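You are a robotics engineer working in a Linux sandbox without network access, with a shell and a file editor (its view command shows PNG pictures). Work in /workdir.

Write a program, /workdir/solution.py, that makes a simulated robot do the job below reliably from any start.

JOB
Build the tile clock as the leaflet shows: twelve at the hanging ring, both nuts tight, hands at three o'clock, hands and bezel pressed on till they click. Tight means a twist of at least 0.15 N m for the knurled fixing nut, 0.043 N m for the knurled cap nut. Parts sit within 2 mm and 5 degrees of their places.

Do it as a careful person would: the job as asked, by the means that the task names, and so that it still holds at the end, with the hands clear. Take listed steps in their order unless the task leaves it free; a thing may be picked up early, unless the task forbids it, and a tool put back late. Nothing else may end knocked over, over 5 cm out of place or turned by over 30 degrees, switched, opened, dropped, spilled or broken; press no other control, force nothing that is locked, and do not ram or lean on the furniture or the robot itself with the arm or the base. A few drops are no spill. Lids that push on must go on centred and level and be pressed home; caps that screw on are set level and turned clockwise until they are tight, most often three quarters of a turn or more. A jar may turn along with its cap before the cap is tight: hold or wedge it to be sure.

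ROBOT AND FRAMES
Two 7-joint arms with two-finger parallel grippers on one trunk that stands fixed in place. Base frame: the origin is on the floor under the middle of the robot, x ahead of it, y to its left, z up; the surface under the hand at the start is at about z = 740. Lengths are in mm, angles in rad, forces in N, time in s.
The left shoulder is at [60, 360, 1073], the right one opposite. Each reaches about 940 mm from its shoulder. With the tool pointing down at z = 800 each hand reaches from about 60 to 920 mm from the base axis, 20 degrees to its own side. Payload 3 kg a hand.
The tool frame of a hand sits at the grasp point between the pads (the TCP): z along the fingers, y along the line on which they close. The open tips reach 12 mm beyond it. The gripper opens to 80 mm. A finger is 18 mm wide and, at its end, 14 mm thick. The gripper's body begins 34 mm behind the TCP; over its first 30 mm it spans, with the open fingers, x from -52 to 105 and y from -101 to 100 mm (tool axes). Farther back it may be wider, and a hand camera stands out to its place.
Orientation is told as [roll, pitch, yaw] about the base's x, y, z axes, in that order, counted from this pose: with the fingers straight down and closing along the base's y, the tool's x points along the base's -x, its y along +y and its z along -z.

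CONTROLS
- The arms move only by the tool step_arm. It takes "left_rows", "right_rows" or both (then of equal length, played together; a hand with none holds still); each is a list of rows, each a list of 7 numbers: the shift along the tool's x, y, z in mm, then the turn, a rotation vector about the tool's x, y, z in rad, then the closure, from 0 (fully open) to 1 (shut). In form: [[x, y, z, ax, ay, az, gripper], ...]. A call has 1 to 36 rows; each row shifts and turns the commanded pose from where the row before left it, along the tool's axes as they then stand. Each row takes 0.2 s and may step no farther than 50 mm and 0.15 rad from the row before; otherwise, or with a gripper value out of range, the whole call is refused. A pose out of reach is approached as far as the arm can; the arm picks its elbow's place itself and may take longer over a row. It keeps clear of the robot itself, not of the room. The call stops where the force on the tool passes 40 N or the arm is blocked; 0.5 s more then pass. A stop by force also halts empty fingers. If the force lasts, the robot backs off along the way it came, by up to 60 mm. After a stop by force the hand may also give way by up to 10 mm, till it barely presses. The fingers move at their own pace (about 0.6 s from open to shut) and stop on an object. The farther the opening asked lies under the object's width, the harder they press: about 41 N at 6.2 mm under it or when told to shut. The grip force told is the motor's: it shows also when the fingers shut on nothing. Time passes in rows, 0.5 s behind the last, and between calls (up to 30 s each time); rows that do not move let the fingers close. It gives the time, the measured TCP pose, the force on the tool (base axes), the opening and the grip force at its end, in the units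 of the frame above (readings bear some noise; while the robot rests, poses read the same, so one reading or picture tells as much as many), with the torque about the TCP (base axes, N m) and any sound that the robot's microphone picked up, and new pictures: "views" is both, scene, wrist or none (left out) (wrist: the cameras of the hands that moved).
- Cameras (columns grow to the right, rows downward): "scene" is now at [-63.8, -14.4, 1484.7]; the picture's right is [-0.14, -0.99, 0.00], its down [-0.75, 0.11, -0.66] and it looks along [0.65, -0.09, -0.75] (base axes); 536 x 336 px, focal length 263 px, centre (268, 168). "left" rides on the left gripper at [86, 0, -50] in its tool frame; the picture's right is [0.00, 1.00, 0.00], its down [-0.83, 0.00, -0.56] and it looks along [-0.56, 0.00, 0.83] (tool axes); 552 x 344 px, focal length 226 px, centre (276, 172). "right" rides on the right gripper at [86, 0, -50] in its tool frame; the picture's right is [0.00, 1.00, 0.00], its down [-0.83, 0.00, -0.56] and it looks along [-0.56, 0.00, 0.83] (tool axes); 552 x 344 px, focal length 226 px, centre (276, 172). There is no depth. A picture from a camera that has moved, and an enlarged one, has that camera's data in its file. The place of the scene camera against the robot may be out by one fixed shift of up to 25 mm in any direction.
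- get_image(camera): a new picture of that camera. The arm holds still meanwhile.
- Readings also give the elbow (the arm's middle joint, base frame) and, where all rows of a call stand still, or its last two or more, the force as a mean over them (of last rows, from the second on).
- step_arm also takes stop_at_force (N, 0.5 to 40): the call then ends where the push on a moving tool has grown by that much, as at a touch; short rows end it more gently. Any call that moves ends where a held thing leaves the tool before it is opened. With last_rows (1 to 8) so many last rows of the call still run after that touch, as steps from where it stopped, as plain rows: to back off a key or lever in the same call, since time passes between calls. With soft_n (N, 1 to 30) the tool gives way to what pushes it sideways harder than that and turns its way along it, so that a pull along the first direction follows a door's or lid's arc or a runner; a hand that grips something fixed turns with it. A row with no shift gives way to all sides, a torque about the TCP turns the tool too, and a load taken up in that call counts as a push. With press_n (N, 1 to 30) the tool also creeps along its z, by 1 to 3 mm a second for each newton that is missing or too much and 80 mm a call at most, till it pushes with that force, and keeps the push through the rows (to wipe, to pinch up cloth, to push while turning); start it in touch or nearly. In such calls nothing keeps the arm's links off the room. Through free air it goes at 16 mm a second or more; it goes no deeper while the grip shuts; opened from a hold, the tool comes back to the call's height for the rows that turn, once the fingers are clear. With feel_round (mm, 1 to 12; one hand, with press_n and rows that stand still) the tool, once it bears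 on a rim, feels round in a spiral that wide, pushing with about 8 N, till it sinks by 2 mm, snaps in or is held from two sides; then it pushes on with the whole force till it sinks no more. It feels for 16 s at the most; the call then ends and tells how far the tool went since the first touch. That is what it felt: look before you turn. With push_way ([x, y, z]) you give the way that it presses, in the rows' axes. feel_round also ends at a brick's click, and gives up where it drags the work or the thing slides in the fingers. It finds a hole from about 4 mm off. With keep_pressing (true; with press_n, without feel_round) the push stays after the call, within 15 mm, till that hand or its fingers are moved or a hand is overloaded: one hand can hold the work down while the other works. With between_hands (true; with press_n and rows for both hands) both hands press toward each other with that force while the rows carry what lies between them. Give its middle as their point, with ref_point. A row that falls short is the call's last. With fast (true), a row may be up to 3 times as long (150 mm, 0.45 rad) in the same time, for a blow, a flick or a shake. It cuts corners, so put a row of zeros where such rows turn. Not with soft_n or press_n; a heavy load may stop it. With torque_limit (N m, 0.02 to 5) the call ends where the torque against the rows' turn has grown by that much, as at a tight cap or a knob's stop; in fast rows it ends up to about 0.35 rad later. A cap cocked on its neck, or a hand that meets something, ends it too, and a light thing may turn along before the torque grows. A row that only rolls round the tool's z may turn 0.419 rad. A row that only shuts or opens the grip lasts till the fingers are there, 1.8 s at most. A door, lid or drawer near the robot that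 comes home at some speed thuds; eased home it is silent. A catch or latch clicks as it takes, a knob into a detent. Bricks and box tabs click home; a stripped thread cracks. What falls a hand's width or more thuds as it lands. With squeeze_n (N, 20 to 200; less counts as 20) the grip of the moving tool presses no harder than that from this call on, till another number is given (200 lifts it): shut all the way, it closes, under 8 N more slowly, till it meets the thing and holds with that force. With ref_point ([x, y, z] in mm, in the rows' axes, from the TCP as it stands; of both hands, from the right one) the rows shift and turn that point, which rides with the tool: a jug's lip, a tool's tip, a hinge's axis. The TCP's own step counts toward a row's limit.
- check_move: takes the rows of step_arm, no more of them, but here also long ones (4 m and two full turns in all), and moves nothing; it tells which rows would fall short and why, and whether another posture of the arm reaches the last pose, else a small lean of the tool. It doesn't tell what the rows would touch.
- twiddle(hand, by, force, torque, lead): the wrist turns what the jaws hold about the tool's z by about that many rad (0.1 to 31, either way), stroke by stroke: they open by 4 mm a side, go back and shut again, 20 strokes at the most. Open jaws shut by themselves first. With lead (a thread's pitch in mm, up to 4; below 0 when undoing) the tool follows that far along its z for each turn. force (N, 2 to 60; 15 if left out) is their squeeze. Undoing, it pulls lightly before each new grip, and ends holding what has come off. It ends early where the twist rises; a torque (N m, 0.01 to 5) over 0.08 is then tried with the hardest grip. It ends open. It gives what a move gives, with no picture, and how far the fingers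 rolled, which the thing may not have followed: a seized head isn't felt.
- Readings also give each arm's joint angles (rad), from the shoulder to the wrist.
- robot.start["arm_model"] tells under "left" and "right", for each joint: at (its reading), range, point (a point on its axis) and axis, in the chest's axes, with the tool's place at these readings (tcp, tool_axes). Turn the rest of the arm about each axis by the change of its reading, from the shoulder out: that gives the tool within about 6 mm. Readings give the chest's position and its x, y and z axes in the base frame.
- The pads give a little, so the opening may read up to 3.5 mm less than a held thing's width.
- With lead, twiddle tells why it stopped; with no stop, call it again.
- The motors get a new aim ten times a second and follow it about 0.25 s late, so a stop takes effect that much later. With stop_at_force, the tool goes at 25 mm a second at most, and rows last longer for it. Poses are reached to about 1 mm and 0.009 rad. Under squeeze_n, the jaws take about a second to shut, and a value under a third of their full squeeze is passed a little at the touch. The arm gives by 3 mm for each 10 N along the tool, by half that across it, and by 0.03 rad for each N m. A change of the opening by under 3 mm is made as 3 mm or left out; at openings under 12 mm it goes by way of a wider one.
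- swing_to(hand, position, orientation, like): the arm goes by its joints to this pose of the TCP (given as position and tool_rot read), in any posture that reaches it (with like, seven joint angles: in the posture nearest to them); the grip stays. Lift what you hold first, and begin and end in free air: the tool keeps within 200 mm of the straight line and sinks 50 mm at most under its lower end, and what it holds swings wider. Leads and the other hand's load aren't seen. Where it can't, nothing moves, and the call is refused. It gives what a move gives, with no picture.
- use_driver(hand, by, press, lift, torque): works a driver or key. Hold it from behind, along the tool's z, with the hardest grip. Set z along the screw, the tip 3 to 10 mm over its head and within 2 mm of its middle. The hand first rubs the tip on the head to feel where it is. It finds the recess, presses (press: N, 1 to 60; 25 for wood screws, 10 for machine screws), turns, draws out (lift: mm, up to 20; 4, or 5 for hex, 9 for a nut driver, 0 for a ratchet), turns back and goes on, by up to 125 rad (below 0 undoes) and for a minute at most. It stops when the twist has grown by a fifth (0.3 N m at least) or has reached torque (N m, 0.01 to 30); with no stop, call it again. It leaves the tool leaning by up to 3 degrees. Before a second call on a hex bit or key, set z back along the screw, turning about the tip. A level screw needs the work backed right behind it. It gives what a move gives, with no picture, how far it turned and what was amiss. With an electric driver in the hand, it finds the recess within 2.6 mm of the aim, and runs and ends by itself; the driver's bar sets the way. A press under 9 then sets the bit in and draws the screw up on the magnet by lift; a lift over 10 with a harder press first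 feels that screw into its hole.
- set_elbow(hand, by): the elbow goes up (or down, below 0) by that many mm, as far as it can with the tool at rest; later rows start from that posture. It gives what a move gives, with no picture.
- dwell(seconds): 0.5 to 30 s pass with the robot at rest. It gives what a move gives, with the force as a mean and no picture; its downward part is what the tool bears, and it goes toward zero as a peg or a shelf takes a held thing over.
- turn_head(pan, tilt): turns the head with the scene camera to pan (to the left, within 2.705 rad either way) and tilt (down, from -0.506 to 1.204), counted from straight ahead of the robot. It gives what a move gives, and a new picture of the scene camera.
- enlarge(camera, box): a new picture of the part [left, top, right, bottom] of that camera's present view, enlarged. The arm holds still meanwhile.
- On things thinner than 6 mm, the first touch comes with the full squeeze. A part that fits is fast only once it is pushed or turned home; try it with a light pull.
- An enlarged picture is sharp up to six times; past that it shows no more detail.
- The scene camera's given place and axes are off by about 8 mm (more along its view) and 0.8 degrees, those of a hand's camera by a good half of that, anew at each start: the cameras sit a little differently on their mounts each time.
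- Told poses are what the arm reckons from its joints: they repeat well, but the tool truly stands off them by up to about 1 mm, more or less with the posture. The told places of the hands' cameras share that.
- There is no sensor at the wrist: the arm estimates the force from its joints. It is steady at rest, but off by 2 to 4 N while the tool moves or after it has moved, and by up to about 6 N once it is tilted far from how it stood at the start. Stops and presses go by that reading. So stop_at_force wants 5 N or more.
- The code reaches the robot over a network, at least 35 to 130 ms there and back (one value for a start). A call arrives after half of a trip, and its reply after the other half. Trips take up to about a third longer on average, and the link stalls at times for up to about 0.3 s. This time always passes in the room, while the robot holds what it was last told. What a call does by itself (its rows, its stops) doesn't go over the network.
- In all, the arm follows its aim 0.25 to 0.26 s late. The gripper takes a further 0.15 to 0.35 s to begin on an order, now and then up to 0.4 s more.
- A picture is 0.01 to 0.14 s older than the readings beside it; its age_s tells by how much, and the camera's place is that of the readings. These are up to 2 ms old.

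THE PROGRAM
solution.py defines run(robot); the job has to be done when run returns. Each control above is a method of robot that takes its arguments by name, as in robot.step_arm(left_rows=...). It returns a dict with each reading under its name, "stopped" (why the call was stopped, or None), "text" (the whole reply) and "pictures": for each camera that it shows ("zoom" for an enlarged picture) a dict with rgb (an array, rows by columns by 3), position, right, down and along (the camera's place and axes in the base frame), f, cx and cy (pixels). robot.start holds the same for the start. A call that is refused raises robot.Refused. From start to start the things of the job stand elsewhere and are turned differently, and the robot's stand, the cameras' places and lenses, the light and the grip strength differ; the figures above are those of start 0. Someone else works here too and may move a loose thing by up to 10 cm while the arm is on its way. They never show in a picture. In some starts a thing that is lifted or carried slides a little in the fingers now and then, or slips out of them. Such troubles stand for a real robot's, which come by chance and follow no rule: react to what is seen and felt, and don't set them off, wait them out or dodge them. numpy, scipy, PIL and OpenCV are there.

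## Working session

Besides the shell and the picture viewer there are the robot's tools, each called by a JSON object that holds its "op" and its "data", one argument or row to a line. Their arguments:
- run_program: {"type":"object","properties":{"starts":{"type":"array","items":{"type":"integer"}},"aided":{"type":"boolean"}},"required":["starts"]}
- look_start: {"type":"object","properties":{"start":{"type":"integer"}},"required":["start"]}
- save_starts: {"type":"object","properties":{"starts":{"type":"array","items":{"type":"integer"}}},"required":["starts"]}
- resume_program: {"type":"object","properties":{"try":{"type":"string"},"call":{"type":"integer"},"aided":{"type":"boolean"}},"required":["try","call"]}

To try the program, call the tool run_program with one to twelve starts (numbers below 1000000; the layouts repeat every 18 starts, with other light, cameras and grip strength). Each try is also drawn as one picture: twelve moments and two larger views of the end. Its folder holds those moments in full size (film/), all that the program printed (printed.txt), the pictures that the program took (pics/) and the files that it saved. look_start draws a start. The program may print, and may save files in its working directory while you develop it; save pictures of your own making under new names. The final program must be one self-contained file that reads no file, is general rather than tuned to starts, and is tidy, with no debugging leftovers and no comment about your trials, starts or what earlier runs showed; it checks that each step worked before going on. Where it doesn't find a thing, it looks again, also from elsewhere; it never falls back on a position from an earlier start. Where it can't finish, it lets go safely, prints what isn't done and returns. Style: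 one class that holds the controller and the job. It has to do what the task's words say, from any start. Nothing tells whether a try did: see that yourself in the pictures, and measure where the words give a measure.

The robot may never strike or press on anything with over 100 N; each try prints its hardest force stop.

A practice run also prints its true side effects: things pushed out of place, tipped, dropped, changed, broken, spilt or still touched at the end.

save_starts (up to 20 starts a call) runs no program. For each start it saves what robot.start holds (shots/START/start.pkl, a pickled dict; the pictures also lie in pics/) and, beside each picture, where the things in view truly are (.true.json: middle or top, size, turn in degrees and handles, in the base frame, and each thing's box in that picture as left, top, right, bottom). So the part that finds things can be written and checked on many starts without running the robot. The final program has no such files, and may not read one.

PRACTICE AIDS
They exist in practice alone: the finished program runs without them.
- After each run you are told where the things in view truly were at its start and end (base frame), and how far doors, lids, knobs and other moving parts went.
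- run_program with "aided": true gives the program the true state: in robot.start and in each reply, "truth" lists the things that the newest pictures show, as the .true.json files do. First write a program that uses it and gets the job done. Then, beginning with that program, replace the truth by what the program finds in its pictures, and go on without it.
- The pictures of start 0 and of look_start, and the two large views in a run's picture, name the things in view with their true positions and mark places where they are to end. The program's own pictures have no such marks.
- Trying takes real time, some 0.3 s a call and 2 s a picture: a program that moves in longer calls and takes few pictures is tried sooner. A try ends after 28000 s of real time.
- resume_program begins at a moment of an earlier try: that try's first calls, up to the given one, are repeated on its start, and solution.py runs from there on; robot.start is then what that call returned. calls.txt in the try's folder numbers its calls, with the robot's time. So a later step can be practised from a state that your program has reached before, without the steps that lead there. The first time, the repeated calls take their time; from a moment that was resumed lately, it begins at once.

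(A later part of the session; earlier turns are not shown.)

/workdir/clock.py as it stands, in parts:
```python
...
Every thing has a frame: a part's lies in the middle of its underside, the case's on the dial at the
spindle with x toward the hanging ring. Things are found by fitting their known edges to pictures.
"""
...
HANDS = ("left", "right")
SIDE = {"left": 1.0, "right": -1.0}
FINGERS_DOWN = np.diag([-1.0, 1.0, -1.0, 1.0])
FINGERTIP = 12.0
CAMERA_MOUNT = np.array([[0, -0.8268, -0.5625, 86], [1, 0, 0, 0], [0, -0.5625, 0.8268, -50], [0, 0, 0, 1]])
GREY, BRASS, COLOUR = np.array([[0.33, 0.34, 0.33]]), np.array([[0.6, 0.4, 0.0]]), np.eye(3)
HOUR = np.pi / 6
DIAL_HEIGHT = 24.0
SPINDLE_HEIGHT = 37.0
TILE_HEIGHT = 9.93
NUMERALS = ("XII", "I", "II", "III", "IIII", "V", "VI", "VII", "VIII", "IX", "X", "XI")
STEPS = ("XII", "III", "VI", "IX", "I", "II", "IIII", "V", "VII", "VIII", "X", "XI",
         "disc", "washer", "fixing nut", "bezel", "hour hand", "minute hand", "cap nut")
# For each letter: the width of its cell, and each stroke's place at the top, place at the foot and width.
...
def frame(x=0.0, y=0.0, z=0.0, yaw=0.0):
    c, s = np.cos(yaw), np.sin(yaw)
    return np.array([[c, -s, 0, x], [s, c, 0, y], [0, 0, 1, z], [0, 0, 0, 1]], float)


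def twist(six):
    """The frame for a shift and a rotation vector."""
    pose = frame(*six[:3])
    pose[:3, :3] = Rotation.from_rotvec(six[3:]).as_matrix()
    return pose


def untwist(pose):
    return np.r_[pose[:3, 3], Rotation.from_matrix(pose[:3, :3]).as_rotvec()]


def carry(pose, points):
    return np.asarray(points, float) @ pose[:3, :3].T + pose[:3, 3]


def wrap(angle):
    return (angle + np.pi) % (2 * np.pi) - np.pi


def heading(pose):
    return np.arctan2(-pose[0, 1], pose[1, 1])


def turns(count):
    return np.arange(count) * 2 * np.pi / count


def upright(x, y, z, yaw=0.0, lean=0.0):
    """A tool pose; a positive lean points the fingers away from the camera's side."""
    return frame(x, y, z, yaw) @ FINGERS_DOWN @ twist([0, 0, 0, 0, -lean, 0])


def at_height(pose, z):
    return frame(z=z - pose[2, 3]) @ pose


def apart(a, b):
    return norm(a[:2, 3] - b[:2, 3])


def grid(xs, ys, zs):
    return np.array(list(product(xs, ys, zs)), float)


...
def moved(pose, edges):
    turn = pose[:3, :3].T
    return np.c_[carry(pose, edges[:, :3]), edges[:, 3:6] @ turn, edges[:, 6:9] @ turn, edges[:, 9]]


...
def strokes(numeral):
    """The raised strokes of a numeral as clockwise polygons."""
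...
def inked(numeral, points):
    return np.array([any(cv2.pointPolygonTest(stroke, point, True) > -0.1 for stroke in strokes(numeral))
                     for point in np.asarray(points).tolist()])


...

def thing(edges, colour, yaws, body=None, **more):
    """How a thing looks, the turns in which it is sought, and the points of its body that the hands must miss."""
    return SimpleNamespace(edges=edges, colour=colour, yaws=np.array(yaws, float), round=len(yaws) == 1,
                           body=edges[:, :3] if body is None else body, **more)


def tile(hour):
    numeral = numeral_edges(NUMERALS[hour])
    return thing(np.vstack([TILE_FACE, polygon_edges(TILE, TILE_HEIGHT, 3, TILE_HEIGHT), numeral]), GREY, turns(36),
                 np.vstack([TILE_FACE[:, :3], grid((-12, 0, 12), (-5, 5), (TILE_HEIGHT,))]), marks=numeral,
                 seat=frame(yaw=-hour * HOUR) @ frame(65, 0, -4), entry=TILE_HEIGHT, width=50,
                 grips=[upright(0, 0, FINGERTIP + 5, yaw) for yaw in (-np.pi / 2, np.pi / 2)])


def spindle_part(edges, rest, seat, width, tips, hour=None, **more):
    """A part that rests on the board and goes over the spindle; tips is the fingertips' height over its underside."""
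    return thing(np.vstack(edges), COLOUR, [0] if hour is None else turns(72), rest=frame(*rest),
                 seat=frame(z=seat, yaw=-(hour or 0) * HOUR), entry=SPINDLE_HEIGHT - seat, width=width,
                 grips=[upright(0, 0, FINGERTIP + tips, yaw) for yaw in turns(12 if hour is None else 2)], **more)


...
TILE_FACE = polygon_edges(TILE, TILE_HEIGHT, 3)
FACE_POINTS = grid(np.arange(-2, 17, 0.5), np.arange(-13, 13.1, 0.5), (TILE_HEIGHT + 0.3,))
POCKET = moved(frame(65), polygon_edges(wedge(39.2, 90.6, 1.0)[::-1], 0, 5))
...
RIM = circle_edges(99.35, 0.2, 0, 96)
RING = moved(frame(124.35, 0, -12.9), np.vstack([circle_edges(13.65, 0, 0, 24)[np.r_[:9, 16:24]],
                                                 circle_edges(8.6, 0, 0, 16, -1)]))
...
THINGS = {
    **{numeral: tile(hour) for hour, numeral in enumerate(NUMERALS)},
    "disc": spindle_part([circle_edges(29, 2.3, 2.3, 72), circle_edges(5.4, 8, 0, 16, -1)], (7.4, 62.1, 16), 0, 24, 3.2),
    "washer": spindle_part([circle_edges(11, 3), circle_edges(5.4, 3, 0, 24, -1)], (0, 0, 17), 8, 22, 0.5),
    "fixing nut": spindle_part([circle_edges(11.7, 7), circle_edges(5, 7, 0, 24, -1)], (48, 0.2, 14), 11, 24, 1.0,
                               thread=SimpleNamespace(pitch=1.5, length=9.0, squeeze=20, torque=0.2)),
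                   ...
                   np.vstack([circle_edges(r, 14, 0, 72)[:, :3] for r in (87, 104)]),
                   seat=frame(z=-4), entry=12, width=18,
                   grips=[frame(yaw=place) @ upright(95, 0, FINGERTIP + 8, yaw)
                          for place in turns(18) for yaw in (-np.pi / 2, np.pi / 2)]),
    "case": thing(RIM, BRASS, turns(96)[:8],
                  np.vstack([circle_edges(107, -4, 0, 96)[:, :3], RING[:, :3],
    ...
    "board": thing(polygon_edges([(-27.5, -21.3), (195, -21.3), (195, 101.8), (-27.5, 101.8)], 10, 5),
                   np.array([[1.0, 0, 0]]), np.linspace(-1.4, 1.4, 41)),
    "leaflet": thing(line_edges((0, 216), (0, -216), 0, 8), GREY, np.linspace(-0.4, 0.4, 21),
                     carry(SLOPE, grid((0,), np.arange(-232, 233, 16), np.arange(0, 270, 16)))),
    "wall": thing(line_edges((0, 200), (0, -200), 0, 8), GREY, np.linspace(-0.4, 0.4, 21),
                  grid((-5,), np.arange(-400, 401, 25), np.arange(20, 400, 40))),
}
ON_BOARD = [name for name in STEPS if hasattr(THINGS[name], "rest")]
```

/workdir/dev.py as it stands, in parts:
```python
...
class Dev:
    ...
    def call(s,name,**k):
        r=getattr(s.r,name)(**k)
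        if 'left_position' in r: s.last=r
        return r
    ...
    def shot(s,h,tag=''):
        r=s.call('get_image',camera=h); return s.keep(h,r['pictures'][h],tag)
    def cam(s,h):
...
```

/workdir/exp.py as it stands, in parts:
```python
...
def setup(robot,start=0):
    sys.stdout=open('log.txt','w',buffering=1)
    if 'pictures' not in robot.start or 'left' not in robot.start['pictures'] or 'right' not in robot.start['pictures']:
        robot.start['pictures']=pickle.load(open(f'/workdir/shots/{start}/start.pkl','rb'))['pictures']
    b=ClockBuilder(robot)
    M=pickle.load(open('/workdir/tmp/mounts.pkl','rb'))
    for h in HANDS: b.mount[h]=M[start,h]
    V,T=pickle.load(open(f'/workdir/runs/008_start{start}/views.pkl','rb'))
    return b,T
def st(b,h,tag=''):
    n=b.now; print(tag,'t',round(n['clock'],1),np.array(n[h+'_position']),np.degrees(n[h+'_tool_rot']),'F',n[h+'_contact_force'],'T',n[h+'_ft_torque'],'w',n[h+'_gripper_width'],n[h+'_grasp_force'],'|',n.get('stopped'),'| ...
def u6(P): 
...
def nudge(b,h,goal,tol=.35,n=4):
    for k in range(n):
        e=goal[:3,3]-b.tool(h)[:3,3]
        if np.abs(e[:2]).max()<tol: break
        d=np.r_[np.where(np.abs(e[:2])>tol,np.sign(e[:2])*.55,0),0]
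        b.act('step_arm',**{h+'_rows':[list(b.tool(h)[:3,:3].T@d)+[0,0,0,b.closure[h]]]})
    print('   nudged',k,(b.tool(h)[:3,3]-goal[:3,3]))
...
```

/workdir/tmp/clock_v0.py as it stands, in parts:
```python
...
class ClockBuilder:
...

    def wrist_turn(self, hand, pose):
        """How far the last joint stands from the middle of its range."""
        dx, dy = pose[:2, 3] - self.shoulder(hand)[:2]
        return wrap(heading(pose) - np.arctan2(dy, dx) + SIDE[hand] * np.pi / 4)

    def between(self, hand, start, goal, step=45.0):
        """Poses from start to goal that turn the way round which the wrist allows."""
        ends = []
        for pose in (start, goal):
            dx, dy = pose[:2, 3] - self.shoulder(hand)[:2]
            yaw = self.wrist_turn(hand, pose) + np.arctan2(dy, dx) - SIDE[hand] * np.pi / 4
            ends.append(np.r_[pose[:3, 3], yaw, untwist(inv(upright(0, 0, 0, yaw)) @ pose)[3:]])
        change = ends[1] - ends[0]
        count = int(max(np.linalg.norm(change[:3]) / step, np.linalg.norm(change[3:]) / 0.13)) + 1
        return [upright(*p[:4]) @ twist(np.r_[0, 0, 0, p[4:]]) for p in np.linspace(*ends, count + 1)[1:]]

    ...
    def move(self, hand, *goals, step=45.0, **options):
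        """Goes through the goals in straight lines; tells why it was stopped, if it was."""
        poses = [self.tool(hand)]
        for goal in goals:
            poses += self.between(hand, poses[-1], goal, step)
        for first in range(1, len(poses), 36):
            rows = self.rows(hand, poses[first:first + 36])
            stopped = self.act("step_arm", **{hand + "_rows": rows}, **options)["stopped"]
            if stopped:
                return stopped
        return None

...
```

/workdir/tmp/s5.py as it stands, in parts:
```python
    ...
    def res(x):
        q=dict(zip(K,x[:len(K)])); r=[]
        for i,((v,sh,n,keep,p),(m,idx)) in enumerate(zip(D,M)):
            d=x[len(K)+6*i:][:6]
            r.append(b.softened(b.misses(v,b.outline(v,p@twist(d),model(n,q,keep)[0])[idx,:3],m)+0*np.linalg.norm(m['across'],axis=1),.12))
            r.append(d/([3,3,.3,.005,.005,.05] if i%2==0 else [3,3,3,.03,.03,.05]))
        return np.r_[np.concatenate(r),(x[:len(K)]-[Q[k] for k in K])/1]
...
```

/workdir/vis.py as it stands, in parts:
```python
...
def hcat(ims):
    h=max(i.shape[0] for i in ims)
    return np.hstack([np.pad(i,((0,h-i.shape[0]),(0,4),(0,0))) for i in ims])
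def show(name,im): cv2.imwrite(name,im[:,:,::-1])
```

```bash
cd /workdir; sed -n 16,30p runs/008_start0/solution.py; sed -n 1,200p runs/013_start0/solution.py | head -50
```

```text
        for n,t in T.items():
            if 'tile' in n and (t['centre'][1]>-60)==(h=='left'): keep(n,b.look(h,t['centre'],40))
    park={'left':upright(380,330,950),'right':upright(380,-420,950)}
    for h in HANDS: b.move(h,park[h])
    for h in HANDS:
        d=C[:2,3]-b.shoulder(h)[:2]; az=np.arctan2(d[1],d[0])
        s=SIDE[h]
        for yaw,lean,z,back,off in ((0,0,150,130,0),(-1.9*s,0,130,120,0),(1.2*s,0,130,120,0),(0,.55,110,190,0),(0,-.3,120,60,0),(0,0,70,110,0)):
            a=az+yaw
            eye=C[:3,3]+[-back*np.cos(a),-back*np.sin(a),z+50]
            P=upright(0,0,0,a,lean); P[:3,3]=eye-P[:3,:3]@[86,0,-50]
            print(h,P[:3,3].round(),b.move(h,P),b.now[h+'_joint angles'])
            keep('calib',b.look(h,C[:3,3],100))
        b.move(h,park[h])
    pickle.dump((V,T),open('views.pkl','wb'))
import sys; sys.path.insert(0,'/workdir')
from exp import *
def run(robot):
    b,T=setup(robot); C=C0
    h='right'; V=[]
    Z=frame(527.7,-526.2,740)
    b.move(h,Z@upright(0,0,180)); V.append(b.look(h,Z[:3,3],110))
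    b.move(h,Z@upright(0,0,180,np.pi/2)); V.append(b.look(h,Z[:3,3],110))
    b.move(h,Z@upright(0,0,180,np.pi)); V.append(b.look(h,Z[:3,3],110))
    b.closure[h]=1
    b.move(h,Z@upright(0,92,60))
    for r in (92,108):
        b.move(h,Z@upright(0,r,50)); b.move(h,Z@upright(0,r,8),stop_at_force=6,step=3); st(b,h,f'touch {r}')
        b.move(h,Z@upright(0,r,50))
    b.move(h,Z@upright(0,0,50)); b.move(h,Z@upright(0,0,8),stop_at_force=6,step=3); st(b,h,f'touch table')
    b.move(h,Z@upright(0,0,50));b.jaws(h,40)
    b.move(h,Z@upright(0,92,50))
    for tip in (18,16,14,12,9,5):
        b.move(h,Z@upright(0,92,12+tip)); settle(b,h,Z@upright(0,92,12+tip))
        b.jaws(h,0,squeeze_n=20); st(b,h,f'tip {tip}')
        if tip in (14,5): V.append(b.look(h,carry(Z,[0,92,12]),25))
        if tip==5:
            b.jaws(h,0,squeeze_n=200)
            b.move(h,frame(z=40)@b.tool(h)); b.act('dwell',seconds=1); txt(b.now); st(b,h,'lifted'); print(b.now['text']); V.append(b.look(h))
            b.move('left',upright(560,-150,800,-np.pi/2+.3,0)); V.append(b.look('left',carry(Z,[0,0,50]),100))
            b.move('left',upright(500,100,900))
            b.move(h,frame(z=-39)@b.tool(h))
        b.jaws(h,40)
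    pickle.dump(V,open('views.pkl','wb'))
```

```bash
cd /workdir; python3 - <<'E'
s=open('tmp/head.py').read()
s=s.replace('''def thing(edges, colour, yaws, body=None, **more):
    """How a thing looks, the turns in which it is sought, and the points of its body that the hands must miss."""
    return SimpleNamespace(edges=edges, colour=colour, yaws=np.array(yaws, float), round=len(yaws) == 1,
                           body=edges[:, :3] if body is None else body, **more)
''','''def thing(edges, colour, yaws, body=None, grain=3.0, **more):
    """How a thing looks, the turns in which it is sought, and the points of its body that the hands must miss."""
    return SimpleNamespace(edges=edges, colour=colour, yaws=np.array(yaws, float), round=len(yaws) == 1,
                           body=edges[:, :3] if body is None else body, grain=grain, **more)
''')
s=s.replace("[0] if hour is None else turns(72), rest=frame(*rest),","[0] if hour is None else turns(90), grain=1.2, rest=frame(*rest),")
s=s.replace('''    **{numeral: tile''','''    "tile": thing(TILE_FACE, GREY, turns(36)),
    **{numeral: tile''')
s=s.replace('thing(RIM, BRASS, turns(96)[:8],','thing(RIM, BRASS, [0],')
s=s.replace("np.array([[1.0, 0, 0]]), np.linspace(-1.4, 1.4, 41)),","np.array([[1.0, 0, 0]]), np.linspace(-1.4, 1.4, 57)),")
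s=s.replace('''np.arange(0, 270, 16)))),''','''np.arange(0, 270, 16))),
                     zone=(frame(850, -50), (170, 150))),''')
s=s.replace('''np.arange(20, 400, 40))),''','''np.arange(20, 400, 40)),
                  zone=(frame(600, 560, 0, np.pi / 2), (170, 0))),''')
s+='''
# Heights of the tool over the table: for carrying and close looks, and for looking over the whole table.
HOVER, OVERVIEW = 100.0, 340.0
PARKED = {"left": upright(380, 330, 950), "right": upright(380, -420, 950)}
STATIONS = (("left", 660, 230), ("left", 400, 230), ("right", 660, -280), ("right", 400, -280),
            ("right", 520, -480), ("right", 560, -60), ("left", 300, 60), ("left", 540, 300))
# Views of the dial for calibrating a camera: turn, lean, and how far the camera stands back and above.
CALIBRATION = ((0, 0, 130, 200), (-1.9, 0, 120, 180), (1.2, 0, 120, 180),
               (0, 0.55, 190, 160), (0, -0.3, 60, 170), (0, 0, 110, 125))
'''
open('tmp/head.py','w').write(s)
E
cat > tmp/body.py <<'E'


class ClockBuilder:
    """A step that goes wrong raises RuntimeError; the part is then sought afresh and the step is tried again."""

    def __init__(self, robot):
        self.robot = robot
        self.now = robot.start
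        self.lens = {hand: robot.start["pictures"][hand] for hand in HANDS}
        self.mount = {hand: CAMERA_MOUNT for hand in HANDS}
        self.closure = {hand: 0.0 for hand in HANDS}
        self.hand = "left"
        self.table = 740.0
        self.snaps = 0
        self.places = {}  # where each loose thing was last seen
        self.fitted = {}  # the parts that are in the clock, in the case's frame
        self.load = None  # the name of the part in the working hand
        self.held = None  # that part's pose in the tool's frame

    # ---------------------------------------------------------------- the arms

    def act(self, control, **args):
        reply = getattr(self.robot, control)(**args)
        if "left_position" in reply:
            self.now = reply
        self.snaps += any(word in str(reply.get("heard")) for word in ("snap", "click"))
        return reply

    def tool(self):
        pose = frame(*self.now[self.hand + "_position"])
        pose[:3, :3] = Rotation.from_euler("xyz", self.now[self.hand + "_tool_rot"]).as_matrix()
        return pose @ FINGERS_DOWN

    def opening(self):
        return self.now[self.hand + "_gripper_width"]

    @staticmethod
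    def shoulder(hand):
        return np.array([60.0, 360.0 * SIDE[hand], 1073.0])

    def bearing(self, hand, pose):
        dx, dy = pose[:2, 3] - self.shoulder(hand)[:2]
        return np.arctan2(dy, dx)

    def wrist_turn(self, hand, pose):
        """How far the last joint stands from the middle of its range."""
        return wrap(heading(pose) - self.bearing(hand, pose) + SIDE[hand] * np.pi / 4)

    def reach(self, hand, pose):
        """How much farther the arm could stretch; the wrist joint sits on a circle behind the tool."""
        axis = pose[:3, 2]
        way = self.shoulder(hand) - pose[:3, 3] + 220 * axis
        along = way @ axis
        return 706 - np.hypot(along, norm(way - along * axis) - 88)

    def obstacles(self, without=()):
        poses = {**self.places, **{name: self.places["case"] @ pose for name, pose in self.fitted.items()}}
        return np.vstack([np.zeros((1, 3))] + [carry(pose, THINGS[name].body)
                                               for name, pose in poses.items() if name not in without])

    @staticmethod
    def clearance(pose, opening, obstacles, load=None):
        """The least distance of some points from the hand, taken as a few boxes, and from a load's points."""
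        half = opening / 2
        boxes = np.array([[(-9, half, -10), (9, half + 14, FINGERTIP)], [(-11, half, -22), (11, half + 28, -10)],
                          [(-14, half, -34), (14, half + 60, -22)], [(-52, 0, -108), (30, 103, -34)],
                          [(30, 0, -100), (112, 20, -40)], [(-80, 0, -260), (80, 80, -108)]])
        points = carry(inv(pose), obstacles)
        mirrored = np.c_[points[:, 0], np.abs(points[:, 1]), points[:, 2]]
        gaps = [np.maximum(low - mirrored, mirrored - high) for low, high in boxes]
        if load is not None:
            gaps.append(np.maximum(load.min(0) - points, points - load.max(0)))
        return norm(np.maximum(gaps, 0), axis=2).min()

    def strain(self, hand, pose, opening, obstacles):
        """Small for a comfortable pose; infinite for one out of reach or too close to something."""
        reach, wrist = self.reach(hand, pose), 2.75 - abs(self.wrist_turn(hand, pose))
        if reach <= 0 or wrist <= 0:
            return np.inf
        room = self.clearance(pose, opening, obstacles) - 1.5
        return 30 / (reach + 5) + 0.5 / (wrist + 0.1) + 5 / (room + 1) if room > 0 else np.inf

    def between(self, start, goal, step):
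        """Poses from start to goal that turn the way round which the wrist allows."""
        ends = []
        for pose in (start, goal):
            yaw = self.wrist_turn(self.hand, pose) + self.bearing(self.hand, pose) - SIDE[self.hand] * np.pi / 4
            ends.append(np.r_[pose[:3, 3], yaw, untwist(inv(upright(0, 0, 0, yaw)) @ pose)[3:]])
        change = ends[1] - ends[0]
        count = int(max(norm(change[:3]) / step, norm(change[3:]) / 0.13)) + 1
        return [upright(*p[:4]) @ twist(np.r_[0, 0, 0, p[4:]]) for p in np.linspace(*ends, count + 1)[1:]]

    def play(self, steps, **options):
        rows = [[*map(float, step), self.closure[self.hand]] for step in steps]
        return self.act("step_arm", **{self.hand + "_rows": rows}, **options)["stopped"]

    def stay(self, count, **options):
        return self.play(np.zeros((count, 6)), **options)

    def move(self, *goals, step=45.0, **options):
        """Goes through the goals in straight lines; tells why it was stopped, if it was."""
        poses = [self.tool()]
        for goal in goals:
            poses += self.between(poses[-1], goal, step)
        for first in range(1, len(poses), 36):
            way = [self.tool()] + poses[first:first + 36]
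            stopped = self.play([untwist(inv(a) @ b) for a, b in zip(way, way[1:])], **options)
            if stopped:
                return stopped
        return None

    def go(self, *goals, **options):
        stopped = self.move(*goals, **options)
        if stopped or norm(self.tool()[:3, 3] - goals[-1][:3, 3]) > 20:
            raise RuntimeError(stopped or "the arm fell short")

    def lower(self, goal):
        """Goes on gently until it is at the goal or touches something; tells how far short it ended."""
        self.move(goal, step=5, stop_at_force=7)
        return self.tool()[2, 3] - goal[2, 3]

    def rise(self):
        pose = self.tool()
        if pose[2, 3] < self.table + HOVER - 5:
            self.go(at_height(pose, self.table + HOVER), step=15)

    def settle(self, goal, point=(0, 0, 0)):
        """Nudges the tool until a point that rides with it stands where it would with the tool at the goal."""
        for tolerance in (0.35, 0.4, 0.5, 0.6, 0.7):
            error = carry(goal, point) - carry(self.tool(), point)
            off = np.abs(error) > tolerance * np.array([1, 1, 1.6])
            if not off.any():
                return
            nudge = off * np.sign(error) * np.clip(np.abs(error), 0.55, 3)
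            self.play([np.r_[nudge @ self.tool()[:3, :3], 0, 0, 0]])

    def travel(self, goal):
        """Goes over to a pose at the lowest height at which hand and load clear everything."""
        obstacles = self.obstacles([self.load])
        load = carry(self.held, THINGS[self.load].body) if self.load else None
        for height in self.table + HOVER + np.array([0, 30, 60, 100, 160, 240]):
            ends = [at_height(pose, max(height, pose[2, 3])) for pose in (self.tool(), goal)]
            if all(self.clearance(pose, self.opening(), obstacles, load) > 6 for pose in self.between(*ends, 25)):
                break
        self.go(*ends, goal)

    def jaws(self, opening):
        self.closure[self.hand] = float(np.clip(1 - opening / 80, 0, 1))
        self.stay(2, squeeze_n=200)

    def park(self):
        if apart(self.tool(), PARKED[self.hand]) > 20:
            self.rise()
            self.travel(PARKED[self.hand])

    def use(self, hand):
        """Makes a hand the working one and takes the other out of its way."""
        self.hand = HANDS[1 - HANDS.index(hand)]
        self.park()
        self.hand = hand

    # ---------------------------------------------------------------- the cameras

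    def look(self, points=None, margin=0.0):
        """A picture from the working hand's camera, enlarged round the points where some are given."""
        tool = self.tool()
        if points is None:
            picture = self.act("get_image", camera=self.hand)["pictures"][self.hand]
        else:
            lens = self.lens[self.hand]
            size = np.array(lens["rgb"].shape[1::-1], float)
            points = np.vstack([points + shift for shift in grid((-margin, margin), (-margin, margin), (0,))])
            uv = np.clip(self.project({**lens, "eye": tool @ self.mount[self.hand]}, points), 0, size)
            half = size / 2 * np.clip(np.max(np.ptp(uv, axis=0) / size), 1 / 6, 0.99)
            middle = np.clip((uv.min(0) + uv.max(0)) / 2, half, size - half)
            box = np.r_[middle - half, middle + half].tolist()
            picture = self.act("enlarge", camera=self.hand, box=box)["pictures"]["zoom"]
        axes = np.array([picture["right"], picture["down"], picture["along"]], float).T
        tool[:3, :3] = Rotation.from_matrix(axes @ CAMERA_MOUNT[:3, :3].T).as_matrix()
        view = {**picture, "tool": tool, "eye": tool @ self.mount[self.hand]}
        half = self.opening() / 2
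        tip = grid((-10.5, 10.5), (half - 1.5, half + 16), (-12, 12.5))
        root = np.vstack([tip[tip[:, 2] < 0], grid((-14, 14), (half + 12, half + 62), (-36,))])
        return self.covered(view, [carry(tool, solid * [1, side, 1]) for solid in (tip, root) for side in (1, -1)])

    def look_at(self, name, pose, margin):
        return self.look(carry(pose, THINGS[name].edges[:, :3]), margin)

    def covered(self, view, solids):
        """The view with the pixels blanked that some convex solids hide."""
        mask = np.zeros(view["rgb"].shape[:2], np.uint8)
        for corners in solids:
            cv2.fillConvexPoly(mask, cv2.convexHull(np.rint(self.project(view, corners)).astype(np.int32)), 1)
        pixels = view["pixels"] if "pixels" in view else gaussian_filter(view["rgb"].astype(float), (0.9, 0.9, 0))
        return {**view, "pixels": np.where(mask[..., None], np.nan, pixels)}

    @staticmethod
    def project(view, points):
        seen = carry(inv(view["eye"]), points)
        return seen[..., :2] / np.maximum(seen[..., 2:], 1.0) * view["f"] + [view["cx"] - 0.5, view["cy"] - 0.5]

    @staticmethod
    def sample(view, colour, uv):
        """Layers of weighted colour at some pixels; with a single layer, edges count by their sign."""
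        layers = np.moveaxis(view["pixels"] @ colour.T, 2, 0)
        return np.array([map_coordinates(layer, [uv[..., 1], uv[..., 0]], order=1, cval=np.nan) for layer in layers])

    def search(self, view, shape, pose, half):
        """Scores and poses, best first, at which a shape shows within half of a level pose."""
        edges, grain = shape.edges, shape.grain
        size = int(norm(edges[:, :2], axis=1).max() / grain) + 2
        xs, ys = (np.arange(-n, n + 1) * grain for n in np.ceil(np.broadcast_to(half, 2) / grain) + size)
        plane = np.dstack([*np.meshgrid(xs, ys), np.full((len(ys), len(xs)), np.median(edges[:, 2]))])
        plan = self.sample(view, shape.colour, self.project(view, carry(pose, plane)))
        dy, dx = np.nan_to_num(np.gradient(plan, axis=(1, 2)))
        power = min(len(plan), 2)
        field = np.sum((-dx - 1j * dy) ** power, 0) / np.sum(dx * dx + dy * dy + 16, 0) ** (power / 2)
        field = cv2.GaussianBlur(np.dstack([field.real, field.imag]).astype(np.float32), (0, 0), 0.8)
        scores = []
        for yaw in shape.yaws:
            turned = moved(frame(yaw=yaw), edges)
            normals = (turned[:, 3] + 1j * turned[:, 4]) ** power / len(edges)
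            columns, rows = np.rint(turned[:, :2] / grain).astype(int).T + size
            pattern = np.zeros((2 * size + 1, 2 * size + 1, 2), np.float32)
            np.add.at(pattern, (rows, columns), np.c_[normals.real, normals.imag])
            scores.append(cv2.matchTemplate(field, pattern, cv2.TM_CCORR))
        best, which = np.max(scores, 0), np.argmax(scores, 0)
        peaks = zip(*np.nonzero((best == maximum_filter(best, size)) & (best > 0.2)))
        return [(best[r, c], pose @ frame(xs[c + size], ys[r + size], 0, shape.yaws[which[r, c]]))
                for r, c in sorted(peaks, key=lambda peak: -best[peak])]

    def match(self, view, shape, pose, span):
        """Where the picture changes most steeply across each edge, within span mm of its expected place.

        A wall that faces the camera is taken at its foot.
        """
        edges = shape.edges.copy()
        eye = carry(inv(pose), view["eye"][:3, 3])
        edges[:, 2] -= edges[:, 9] * (np.sum((eye - edges[:, :3]) * edges[:, 3:6], 1) > 0)
        placed = moved(pose, edges)
        uv = self.project(view, placed[:, :3])
        along, outward = (self.project(view, placed[:, :3] + 0.1 * way) - uv for way in (placed[:, 6:9], placed[:, 3:6]))
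        across = along[:, ::-1] * [1, -1] / np.maximum(norm(along, axis=1, keepdims=True), 1e-9)
        across *= np.sign(np.sum(outward * across, 1, keepdims=True))
        scale = view["f"] / np.maximum(carry(inv(view["eye"]), placed[:, :3])[:, 2], 1.0)
        reach = np.clip(span * np.median(scale), 2.5, 60)
        steps = np.arange(-reach - 1, reach + 1.25, 0.5)
        profile = self.sample(view, shape.colour, uv[:, None] + steps[:, None] * across[:, None])
        fall = profile[..., :-2] - profile[..., 2:]
        fall = fall[0] if len(fall) == 1 else norm(fall, axis=0)
        shown = ~np.isnan(fall).any(1)
        fall = np.nan_to_num(fall)
        peak = np.clip(fall.argmax(1), 1, fall.shape[1] - 2)
        before, top, after = (fall[np.arange(len(fall)), peak + k] for k in (-1, 0, 1))
        offset = steps[peak + 1] + 0.25 * (before - after) / np.minimum(before - 2 * top + after, -1e-6)
        found = shown & (top > 3) & (top >= before) & (top >= after)
        return SimpleNamespace(points=edges[found, :3], uv=(uv + offset[:, None] * across)[found],
                               across=across[found], scale=scale[found], shown=shown.sum())

    def misses(self, view, pose, matched):
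        """How far, in mm, a posed thing's edges lie from where they were matched."""
        return np.sum((self.project(view, carry(pose, matched.points)) - matched.uv) * matched.across, 1) / matched.scale

    @staticmethod
    def softened(misses, scale):
        return np.sign(misses) * np.sqrt(np.log1p((misses / scale) ** 2))

    def fit(self, views, shape, pose, slack, spans=(3, 1.5, 0.7)):
        """Fits a shape's edges to pictures; slack is the play sideways, in height, in tilt and in turn.

        Gives the share of the edges in sight that agree, and the pose.
        """
        slack = np.array(slack, float)[[0, 0, 1, 2, 2, 3]]
        change = np.zeros(6)
        for span in spans:
            pairs = [(view, self.match(view, shape, pose @ twist(change * slack), span)) for view in views]

            def misses(x):
                return np.concatenate([self.misses(view, pose @ twist(x * slack), matched) for view, matched in pairs])

            change = least_squares(lambda x: np.r_[self.softened(misses(x), 0.05 + span / 8), x], change, max_nfev=15).x
        agree = np.abs(misses(change)) < 0.25 + 0.7 / np.concatenate([matched.scale for _, matched in pairs])
        shown = max(sum(matched.shown for _, matched in pairs), len(shape.edges) / 4)
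        return agree.sum() / shown, pose @ twist(change * slack)

    def spot(self, view, name, guess, half, rise=0.5, tilt=0.005):
        """The best fit of a thing within half of a guess."""
        shape = THINGS[name]
        starts = [guess] + [pose for _, pose in self.search(view, shape, level(guess), half)[:2]]
        slack = (4, rise, tilt, 0.001 if shape.round else 0.1)
        return max((self.fit([view], shape, start, slack) for start in starts), key=lambda fit: fit[0])

    def read(self, view, pose):
        """The numeral on the tile at a pose, or None."""
        face = self.sample(view, GREY, self.project(view, carry(pose, FACE_POINTS)))[0]
        if np.isnan(face).any() or face.std() < 3:
            return None
        likeness = {numeral: -np.corrcoef(face, THINGS[numeral].ink)[0, 1] for numeral in NUMERALS}
        numeral = max(likeness, key=likeness.get)
        return numeral if likeness[numeral] > 0.7 else None

    # ---------------------------------------------------------------- finding things

    def dial(self):
        """The case's edges as they show with the parts fitted so far."""
        edges = [RING] + ([] if "bezel" in self.fitted else [RIM])
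        for hour, numeral in enumerate(NUMERALS):
            if numeral in self.fitted:
                edges.append(moved(self.fitted[numeral], THINGS[numeral].marks[::3]))
            else:
                beside = [NUMERALS[(hour + step) % 12] in self.fitted for step in (1, -1)]
                hidden = beside[0] & (POCKET[:, 4] > 0.9) | beside[1] & (POCKET[:, 4] < -0.9)
                edges.append(moved(frame(yaw=-hour * HOUR), POCKET[~hidden]))
        return thing(np.vstack(edges), BRASS, turns(12))

    def fit_case(self, view, guess, spans=(2.5, 1.2, 0.7)):
        share, pose = self.fit([view], self.dial(), guess, (5, 0.5, 0.001, 0.05), spans)
        return share, level(pose)

    def spot_case(self, view, guess):
        """The best fit of the case near a guess of its middle; the hanging ring tells its turn."""
        outline = "bezel" if "bezel" in self.fitted else "case"
        inset = self.fitted.get(outline, frame())
        middle = level(self.spot(view, outline, guess @ inset, 20)[1] @ inv(inset))
        poses = [pose for _, pose in self.search(view, thing(RING, BRASS, turns(360), grain=1.5), middle, 0)]
        return max((self.fit_case(view, pose @ frame(yaw=turn), (4, 2, 1)) for pose in poses or [middle]
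                    for turn in (0, -0.05, 0.05)), key=lambda fit: fit[0])

    def recognise(self, kind, guess):
        """Takes a closer look at a likely spot; gives the name of the thing there, which is noted, or None."""
        view = self.look_at(kind, guess, 30 if kind == "case" else 15)
        share, pose = self.spot_case(view, guess) if kind == "case" else self.spot(view, kind, guess, 10)
        name = self.read(view, pose) if kind == "tile" else kind
        if share < 0.5 or name is None or name in self.fitted:
            return None
        self.places[name] = pose
        if name == "board":
            self.places.update({part: pose @ THINGS[part].rest for part in ON_BOARD if part not in self.fitted})
        return name

    def scan(self, wanted):
        """Seeks things in one wide picture; gives those that are still wanted."""
        view, wanted = self.look(), list(wanted)
        kinds = {name: "tile" if name in NUMERALS else name for name in wanted}
        for kind in dict.fromkeys(kinds.values()):
            shape = THINGS[kind]
            if hasattr(shape, "zone"):
                middle, half = shape.zone
                for score, pose in self.search(view, shape, at_height(middle, self.table), half)[:1]:
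                    if score > 0.75:
                        self.places[kind] = pose
                        wanted.remove(kind)
                continue
            under = frame(*view["tool"][:2, 3], self.table + DIAL_HEIGHT * (kind == "case"))
            chances = 2
            for score, guess in self.search(view, shape, under, 1.25 * (view["tool"][2, 3] - self.table)):
                known = [pose for name, pose in self.places.items() if name not in wanted and name != "board"]
                if not chances or kind not in [kinds[name] for name in wanted]:
                    break
                if all(apart(guess, pose) > 15 for pose in known):
                    name = self.recognise(kind, guess)
                    chances -= name is None
                    wanted = [other for other in wanted if other != name]
        return wanted

    def find(self, wanted):
        """Seeks things from one station after another."""
        for hand, x, y in STATIONS:
            if wanted:
                self.use(hand)
                self.travel(upright(x, y, self.table + OVERVIEW))
                wanted = self.scan(wanted)
        if wanted:
            raise RuntimeError("not found: " + ", ".join(wanted))

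    def viewpoint(self, middle, turn, lean, back, above):
        """A tool pose with the camera on a thing, drawn back to where the arm reaches it and has room."""
        yaw = self.bearing(self.hand, middle) + turn * SIDE[self.hand]
        pose = upright(0, 0, 0, yaw, lean)
        pose[:3, 3] = middle[:3, 3] + carry(frame(yaw=yaw), (-back, 0, above)) - carry(pose, CAMERA_MOUNT[:3, 3])
        homeward = frame(*carry(frame(yaw=self.bearing(self.hand, middle)), (-10, 0, 3)))
        obstacles = self.obstacles()
        for _ in range(40):
            if self.reach(self.hand, pose) < 10 or self.clearance(pose, 80, obstacles) < 15:
                pose = homeward @ pose
        return pose

    def calibrate(self):
        """Finds how the working hand's camera sits on its mount, and the table's height, from views of the dial."""
        dial, case, pairs = self.dial(), self.places["case"], []
        self.jaws(80)
        for station in CALIBRATION:
            self.travel(self.viewpoint(case, *station))
            view = self.look_at("case", case, 5)
            starts = [pose for _, pose in self.search(view, thing(dial.edges, BRASS, [0], grain=1.5), case, 25)[:1]]
            for start in starts:
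                share, pose = self.fit([view], dial, start, (5, 5, 0.02, 0.03), (4, 2, 1))
                if share > 0.6:
                    pairs.append((view, self.match(view, dial, pose, 1)))
        if len(pairs) < 4:
            raise RuntimeError("too few views of the dial")

        def misses(x):
            off = [self.misses({**view, "eye": view["tool"] @ CAMERA_MOUNT @ twist(x[:6])}, case @ twist(x[6:12]), matched)
                   - x[12] / matched.scale for view, matched in pairs]
            return np.r_[0.3 * self.softened(np.concatenate(off), 0.3), x[:3] / 5, x[3:6] / 0.01, x[8] / 5, x[9:11] / 0.003]

        x = least_squares(misses, np.zeros(13), x_scale="jac").x
        self.mount[self.hand] = CAMERA_MOUNT @ twist(x[:6])
        self.places["case"] = level(case @ twist(x[6:12]))
        self.table = self.places["case"][2, 3] - DIAL_HEIGHT

    def track_case(self):
        """Measures the case afresh from where the hand is; gives the picture."""
        case = self.places["case"]
        view = self.look_at("case", case, 10)
        if self.load and self.load != "bezel":
            corners = carry(view["tool"] @ self.held, THINGS[self.load].body)
            view = self.covered(view, [np.vstack([corners + [0, 0, 2], corners - [0, 0, 12]])])
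        share, pose = self.fit_case(view, at_height(case, self.table + DIAL_HEIGHT))
        if share < 0.5:
            share, pose = self.spot_case(view, at_height(case, self.table + DIAL_HEIGHT))
        if share < 0.5:
            raise RuntimeError("the case is not where it was")
        self.places["case"] = pose
        return view

    # ---------------------------------------------------------------- handling parts

    def plan(self, name, source, target):
        """The easiest hand, grip and end pose for taking a part from one pose to another, or None."""
        part, options = THINGS[name], []
        around = self.obstacles([name])
        beside = self.obstacles([name, "case", *self.fitted])
        for hand in HANDS:
            picks = [self.strain(hand, level(source) @ grip, part.width + 10, around) for grip in part.grips]
            puts = [self.strain(hand, target @ grip, part.width + 6, beside) for grip in part.grips]
            pairs = [(np.argmin(picks), np.argmin(puts))] if part.round else [(k, k) for k in range(len(picks))]
            options += [(picks[a] + puts[b], hand, part.grips[a], target @ part.grips[b] @ inv(part.grips[a]))
                        for a, b in pairs]
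        strain, *best = min(options, key=lambda option: option[0])
        return best if strain < np.inf else None

    def pick(self, name, grip):
        part, pose = THINGS[name], self.places[name]
        self.jaws(part.width + 10)
        self.travel(at_height(level(pose) @ grip, self.table + HOVER))
        high = self.look_at(name, pose, 12)
        share, pose = self.spot(high, name, pose, 10)
        if share < 0.5 or name in NUMERALS and self.read(high, pose) != name:
            raise RuntimeError(f"the {name} is not where it was")
        if self.lower(frame(z=part.rise) @ level(pose) @ grip) > 3:
            raise RuntimeError(f"something is in the way over the {name}")
        low = self.look_at(name, pose, 4)
        share, pose = self.fit([high, low], part, pose, (2, 2, 0.01, 0.001 if part.round else 0.03), (1.5, 0.7))
        if share < 0.5:
            raise RuntimeError(f"the {name} is not where it was")
        self.places[name] = pose
        self.settle(frame(z=part.rise) @ level(pose) @ grip)
        if self.lower(level(pose) @ grip) > 3:
            raise RuntimeError(f"something is in the way beside the {name}")
        self.settle(level(pose) @ grip)
        self.jaws(0)
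        if abs(self.opening() - part.width + 1) > 3:
            raise RuntimeError(f"the grip on the {name} is wrong")
        self.load, self.held = name, inv(self.tool()) @ pose
        self.held[1, 3] = inv(grip)[1, 3]
        self.rise()

    def check_load(self):
        """Measures how the part sits in the fingers."""
        part, pose = THINGS[self.load], self.tool() @ self.held
        if abs(self.opening() - part.width + 1) > 3:
            raise RuntimeError(f"the {self.load} is out of the fingers")
        view = self.look_at(self.load, pose, 6)
        share, pose = self.fit([view], part, view["tool"] @ self.held,
                               (1, 0.3, 0.01, 0.001 if part.round else 0.03), (2, 1, 0.6))
        if share < 0.4:
            raise RuntimeError(f"the {self.load} has shifted in the fingers")
        self.held = inv(view["tool"]) @ pose

    def release(self):
        self.jaws(THINGS[self.load].width + 7)
        self.places[self.load] = self.tool() @ self.held
        self.load = None

    def offer(self, seat, bearing):
        """Lowers the held part toward its seat until it bears; bearing is how far short it may then be."""
        part = THINGS[self.load]
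        for attempt in range(3):
            self.travel(at_height(self.places["case"] @ seat @ inv(self.held), self.table + HOVER))
            self.track_case()
            self.check_load()
            goal = self.places["case"] @ seat @ inv(self.held)
            above = frame(z=part.entry + 3) @ goal
            if self.lower(above) < 3:
                self.settle(above, self.held[:3, 3])
                if self.lower(frame(z=-2) @ goal) < bearing + 2:
                    return
                if attempt:
                    self.stay(4, press_n=8, feel_round=3)
                    if self.tool()[2, 3] - goal[2, 3] < bearing:
                        return
            self.rise()
        raise RuntimeError(f"the {self.load} does not go in")

    def measure(self, name):
        """Where a part that was let go sits in the case's frame."""
        part = THINGS[name]
        self.rise()
        view = self.track_case()
        seat = self.places["case"] @ part.seat
        if part.entry > TILE_HEIGHT and name != "bezel":
            view = self.look_at(name, seat, 6)
        share, pose = self.fit([view], part, seat, (1, 2, 0.02, 0.001 if part.round else 0.05), (2, 1, 0.6))
        return share, inv(self.places["case"]) @ pose

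    def screw(self, name):
        part = THINGS[name]
        thread, height, rolled = part.thread, part.thread.length, 0.0
        self.release()

        def take_up():
            seat = self.places["case"] @ part.seat
            goal = at_height(upright(*seat[:3, 3], self.bearing(self.hand, seat)),
                             seat[2, 3] + height + part.grips[0][2, 3])
            self.go(goal, step=10)
            self.settle(goal)

        while rolled < 2 * np.pi * thread.length / thread.pitch + 6:
            take_up()
            reply = self.act("twiddle", hand=self.hand, by=8, lead=thread.pitch, force=thread.squeeze, torque=thread.torque)
            self.closure[self.hand] = 1 - self.opening() / 80
            rolled += reply["fingers rolled"] + 1
            height = max(0.0, height - reply["fingers rolled"] * thread.pitch / (2 * np.pi))
            if reply["stopped"] and height < 1:
                break
        take_up()
        self.jaws(0)
        self.play([[0, 0, 0, 0, 0, 0.05]] * 14)
        self.jaws(part.width + 8)

    def press_home(self, name):
        snaps = self.snaps
        for force in (10, 15, 20, 25):
            if self.snaps == snaps:
                self.stay(8, press_n=force)
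        self.release()

    def install(self, name):
        part = THINGS[name]
        plan = self.plan(name, self.places[name], self.places["case"] @ part.seat)
        if plan is None:
            raise RuntimeError("no plan")
        hand, grip, goal = plan
        seat = inv(self.places["case"]) @ goal
        self.use(hand)
        self.pick(name, grip)
        if hasattr(part, "thread"):
            self.offer(seat, part.thread.length + 1.5)
            self.screw(name)
        elif name in ("hour hand", "minute hand"):
            self.offer(seat, 2.5)
            self.press_home(name)
        elif name == "bezel":
            self.offer(seat, 6)
            raise NotImplementedError
        else:
            self.offer(seat, 1.5)
            self.release()
        share, pose = self.measure(name)
        self.fitted[name] = pose
        del self.places[name]

    def survey(self):
        self.find(["case", "leaflet"])
        for hand in HANDS[::-1]:
            self.use(hand)
            self.calibrate()
        self.find(["leaflet", "wall", "board", "bezel", *NUMERALS])

    def build(self):
        if "board" not in self.places:
            self.survey()
        for name in STEPS:
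            if name not in self.fitted:
                self.install(name)
        self.park()


def run(robot):
    ClockBuilder(robot).build()
E
python3 - <<'E'
s=open('/workdir/tmp/head.py').read()
s=s.replace('''def apart(a, b):''','''def level(pose):
    return frame(*pose[:3, 3], heading(pose))


def apart(a, b):''')
s=s.replace('''    return np.array([any(cv2.pointPolygonTest(stroke, point, True) > -0.1 for stroke in strokes(numeral))
                     for point in np.asarray(points).tolist()])''','''    return np.any([[cv2.pointPolygonTest(stroke, point, True) > -0.1 for point in points[:, :2].tolist()]
                   for stroke in strokes(numeral)], axis=0)''')
s=s.replace("marks=numeral,\n","marks=numeral,\n                 ink=inked(NUMERALS[hour], FACE_POINTS), rise=10,\n")
s=s.replace("entry=SPINDLE_HEIGHT - seat, width=width,","entry=SPINDLE_HEIGHT - seat, width=width, rise=16,")
s=s.replace("entry=12, width=18,","entry=12, width=18, rise=14,")
open('/workdir/clock.py','w').write(s+open('/workdir/tmp/body.py').read())
E
cat > harness.py <<'E'
"""dev harness: traces ClockBuilder, saves state per call and views"""
import sys,os,time,pickle,traceback,functools,importlib,json
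sys.path.insert(0,'/workdir')
import clock
from clock import *
np.set_printoptions(precision=2,suppress=True,linewidth=200)
def u6(P):
    x=untwist(P); x[3:]=np.degrees(x[3:]); return x
def p6(P):
    if P[2,2]<0: P=P@FINGERS_DOWN
    t=np.degrees(untwist(inv(level(P))@P)[3:5])
    return '(%.1f %.1f %.1f|%.1f|%.1f %.1f)'%(*P[:3,3],np.degrees(heading(P)),*t)
def fmt(a):
    if isinstance(a,np.ndarray) and a.shape==(4,4): return p6(a)
    if isinstance(a,(float,np.floating)): return '%.2f'%a
    if isinstance(a,dict): return 'v%s'%a['id'] if 'id' in a else '{..}'
    if isinstance(a,(list,tuple)): return '['+' '.join(map(fmt,a[:20]))+']'
    if isinstance(a,SimpleNamespace): return next((k for k,v in THINGS.items() if v is a),'shape')
    if isinstance(a,np.ndarray): return str(a) if a.size<7 else 'arr'
    return str(a)
STATE=('lens','mount','closure','hand','table','snaps','places','fitted','load','held')
QUIET={'act','tool','opening','shoulder','bearing','wrist_turn','reach','obstacles','clearance','strain','between','play','stay','move','go','look','look_at','covered','project','sample','search','match','misses','softened','dial','viewpoint','fit_case','use','park','rise','jaws','ground','holding'}
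class Traced(ClockBuilder):
    def __init__(self,robot,resume=None):
        self.calls=0; self.depth=0; self.views=[]; self.t0=time.time(); self.states={}
        if resume:
            d,n=resume; d=[x for x in os.listdir('/workdir/runs') if x.startswith(d)][0]
            S=pickle.load(open(f'/workdir/runs/{d}/states.pkl','rb'))
            robot.start=dict(robot.start); robot.start['pictures']=S['lens']
        ClockBuilder.__init__(self,robot)
        if resume: self.__dict__.update(pickle.loads(S[n])); self.calls=n
    def say(self,*a): print(' '*self.depth+' '.join(map(fmt,a)))
    def act(self,control,**args):
        self.states[self.calls]=pickle.dumps({k:v for k,v in self.__dict__.items() if k not in ('robot','now','lens','views','states','calls','depth','t0')})
        r=ClockBuilder.act(self,control,**args); self.calls+=1
        extra={k:v for k,v in args.items() if k not in('left_rows','right_rows','box','camera','hand','squeeze_n')}
        if r.get('stopped') or r.get('heard') or control=='twiddle' or 'press_n' in extra:
            self.say(f'#{self.calls}',control,str(extra),self.tool(),'F',str(self.now[self.hand+'_contact_force']),'w',self.opening(),'|',str(r.get('stopped'))[:110].replace('stopped in ',''),'| heard',r.get('heard'),r.get('fingers rolled',''))
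        return r
    def look(self,*a,**k):
        v=ClockBuilder.look(self,*a,**k); v['id']=len(self.views); v['call']=self.calls
        self.views.append({**{k:x for k,x in v.items() if k!='pixels'},'mask':np.packbits(np.isnan(v['pixels'][...,0])),'hand':self.hand,'opening':self.opening()}); return v
    def save(self):
        self.states[self.calls]=pickle.dumps({k:v for k,v in self.__dict__.items() if k not in ('robot','now','lens','views','states','calls','depth','t0')})
        pickle.dump({**self.states,'lens':self.lens},open('states.pkl','wb'))
        pickle.dump([{**v,'rgb':cv2.imencode('.png',v['rgb'])[1]} for v in self.views],open('views.pkl','wb'))
def traced(name):
    f=getattr(ClockBuilder,name)
    @functools.wraps(f)
    def g(self,*a,**k):
        leaf=name in('fit','read','lower','settle','plan','travel')
        if not leaf: self.say(f'#{self.calls} t{self.now["clock"]:.0f} r{time.time()-self.t0:.0f}',self.hand[0].upper(),name,*a)
        self.depth+=1
        try: r=f(self,*a,**k)
        except RuntimeError as e:
            if not getattr(e,'told',0): self.say('!!',name,e); e.told=1
            raise
        finally: self.depth-=1
        if name=='fit': self.say('fit',a[0],a[1],r[0],r[1],'d',inv(a[2])@r[1])
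        elif name in('settle','travel'): self.say(name,self.tool(),'err',str(self.tool()[:3,3]-a[0][:3,3]))
        elif name=='plan' and self.depth>2: pass
        elif leaf: self.say(name,*a[:1],'->',r)
        elif r is not None and not isinstance(r,dict): self.say(' ->',r)
        if name in('pick','check_load'): self.say(' held',FINGERS_DOWN@self.held,'w',self.opening(),self.now[self.hand+'_grasp_force'])
        if name=='calibrate': self.say(' mount',str(u6(inv(CAMERA_MOUNT)@self.mount[self.hand])),self.places['case'])
        return r
    return g
for n,f in list(vars(ClockBuilder).items()):
    if callable(f) and not n.startswith('_') and n not in QUIET and not isinstance(f,staticmethod): setattr(Traced,n,traced(n))
def main(robot,job=lambda b:b.build(),resume=None):
    out=sys.stdout; sys.stdout=open('log.txt','w',buffering=1)
    b=Traced(robot,resume)
    try: job(b)
    except Exception: traceback.print_exc(file=sys.stdout)
    finally:
        b.save(); print('END calls',b.calls,'views',len(b.views),'real',round(time.time()-b.t0),'fitted',len(b.fitted))
        sys.stdout=out; print('fitted',len(b.fitted),'calls',b.calls,'real',round(time.time()-b.t0))
def load(run):
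    d=sorted(x for x in os.listdir('/workdir/runs') if x.startswith(run))[-1]
    V=pickle.load(open(f'/workdir/runs/{d}/views.pkl','rb'))
    for v in V: v['rgb']=cv2.imdecode(v['rgb'],1)
    return V,pickle.load(open(f'/workdir/runs/{d}/states.pkl','rb'))
def full(v):
    m=np.unpackbits(v['mask'])[:v['rgb'].shape[0]*v['rgb'].shape[1]].reshape(v['rgb'].shape[:2])
    return {**v,'pixels':np.where(m[...,None],np.nan,gaussian_filter(v['rgb'].astype(float),(.9,.9,0)))}
def offline(S,call):
    b=ClockBuilder.__new__(ClockBuilder); b.__dict__.update(pickle.loads(S[call])); return b
E
cat > tmp/sv.py <<'E'
import sys; sys.path.insert(0,'/workdir')
from harness import *
from vis import hcat,show
V,_=load('' if len(sys.argv)<2 or sys.argv[1]=='-' else sys.argv[1])
if len(sys.argv)>2: V=eval('V['+sys.argv[2]+']') if ':' in sys.argv[2] else [V[int(i)] for i in sys.argv[2].split(',')]
n=int(sys.argv[3]) if len(sys.argv)>3 else 4
w=1480//n if n>2 else 700
S=[cv2.putText(cv2.resize(v['rgb'],(w,w*344//552),interpolation=cv2.INTER_AREA),str(v['id']),(3,14),0,.5,(0,255,0),1) for v in V]
while len(S)%n: S.append(S[0]*0)
show('/workdir/tmp/a.png',np.vstack([hcat(S[i:i+n]) for i in range(0,len(S),n)]))
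E
cat > solution.py <<'E'
import sys; sys.path.insert(0,'/workdir')
from harness import *
def run(robot): main(robot)
E
time python3 -c "import harness"
```

```text
real	0m0.526s
user	0m0.554s
sys	0m0.072s
```

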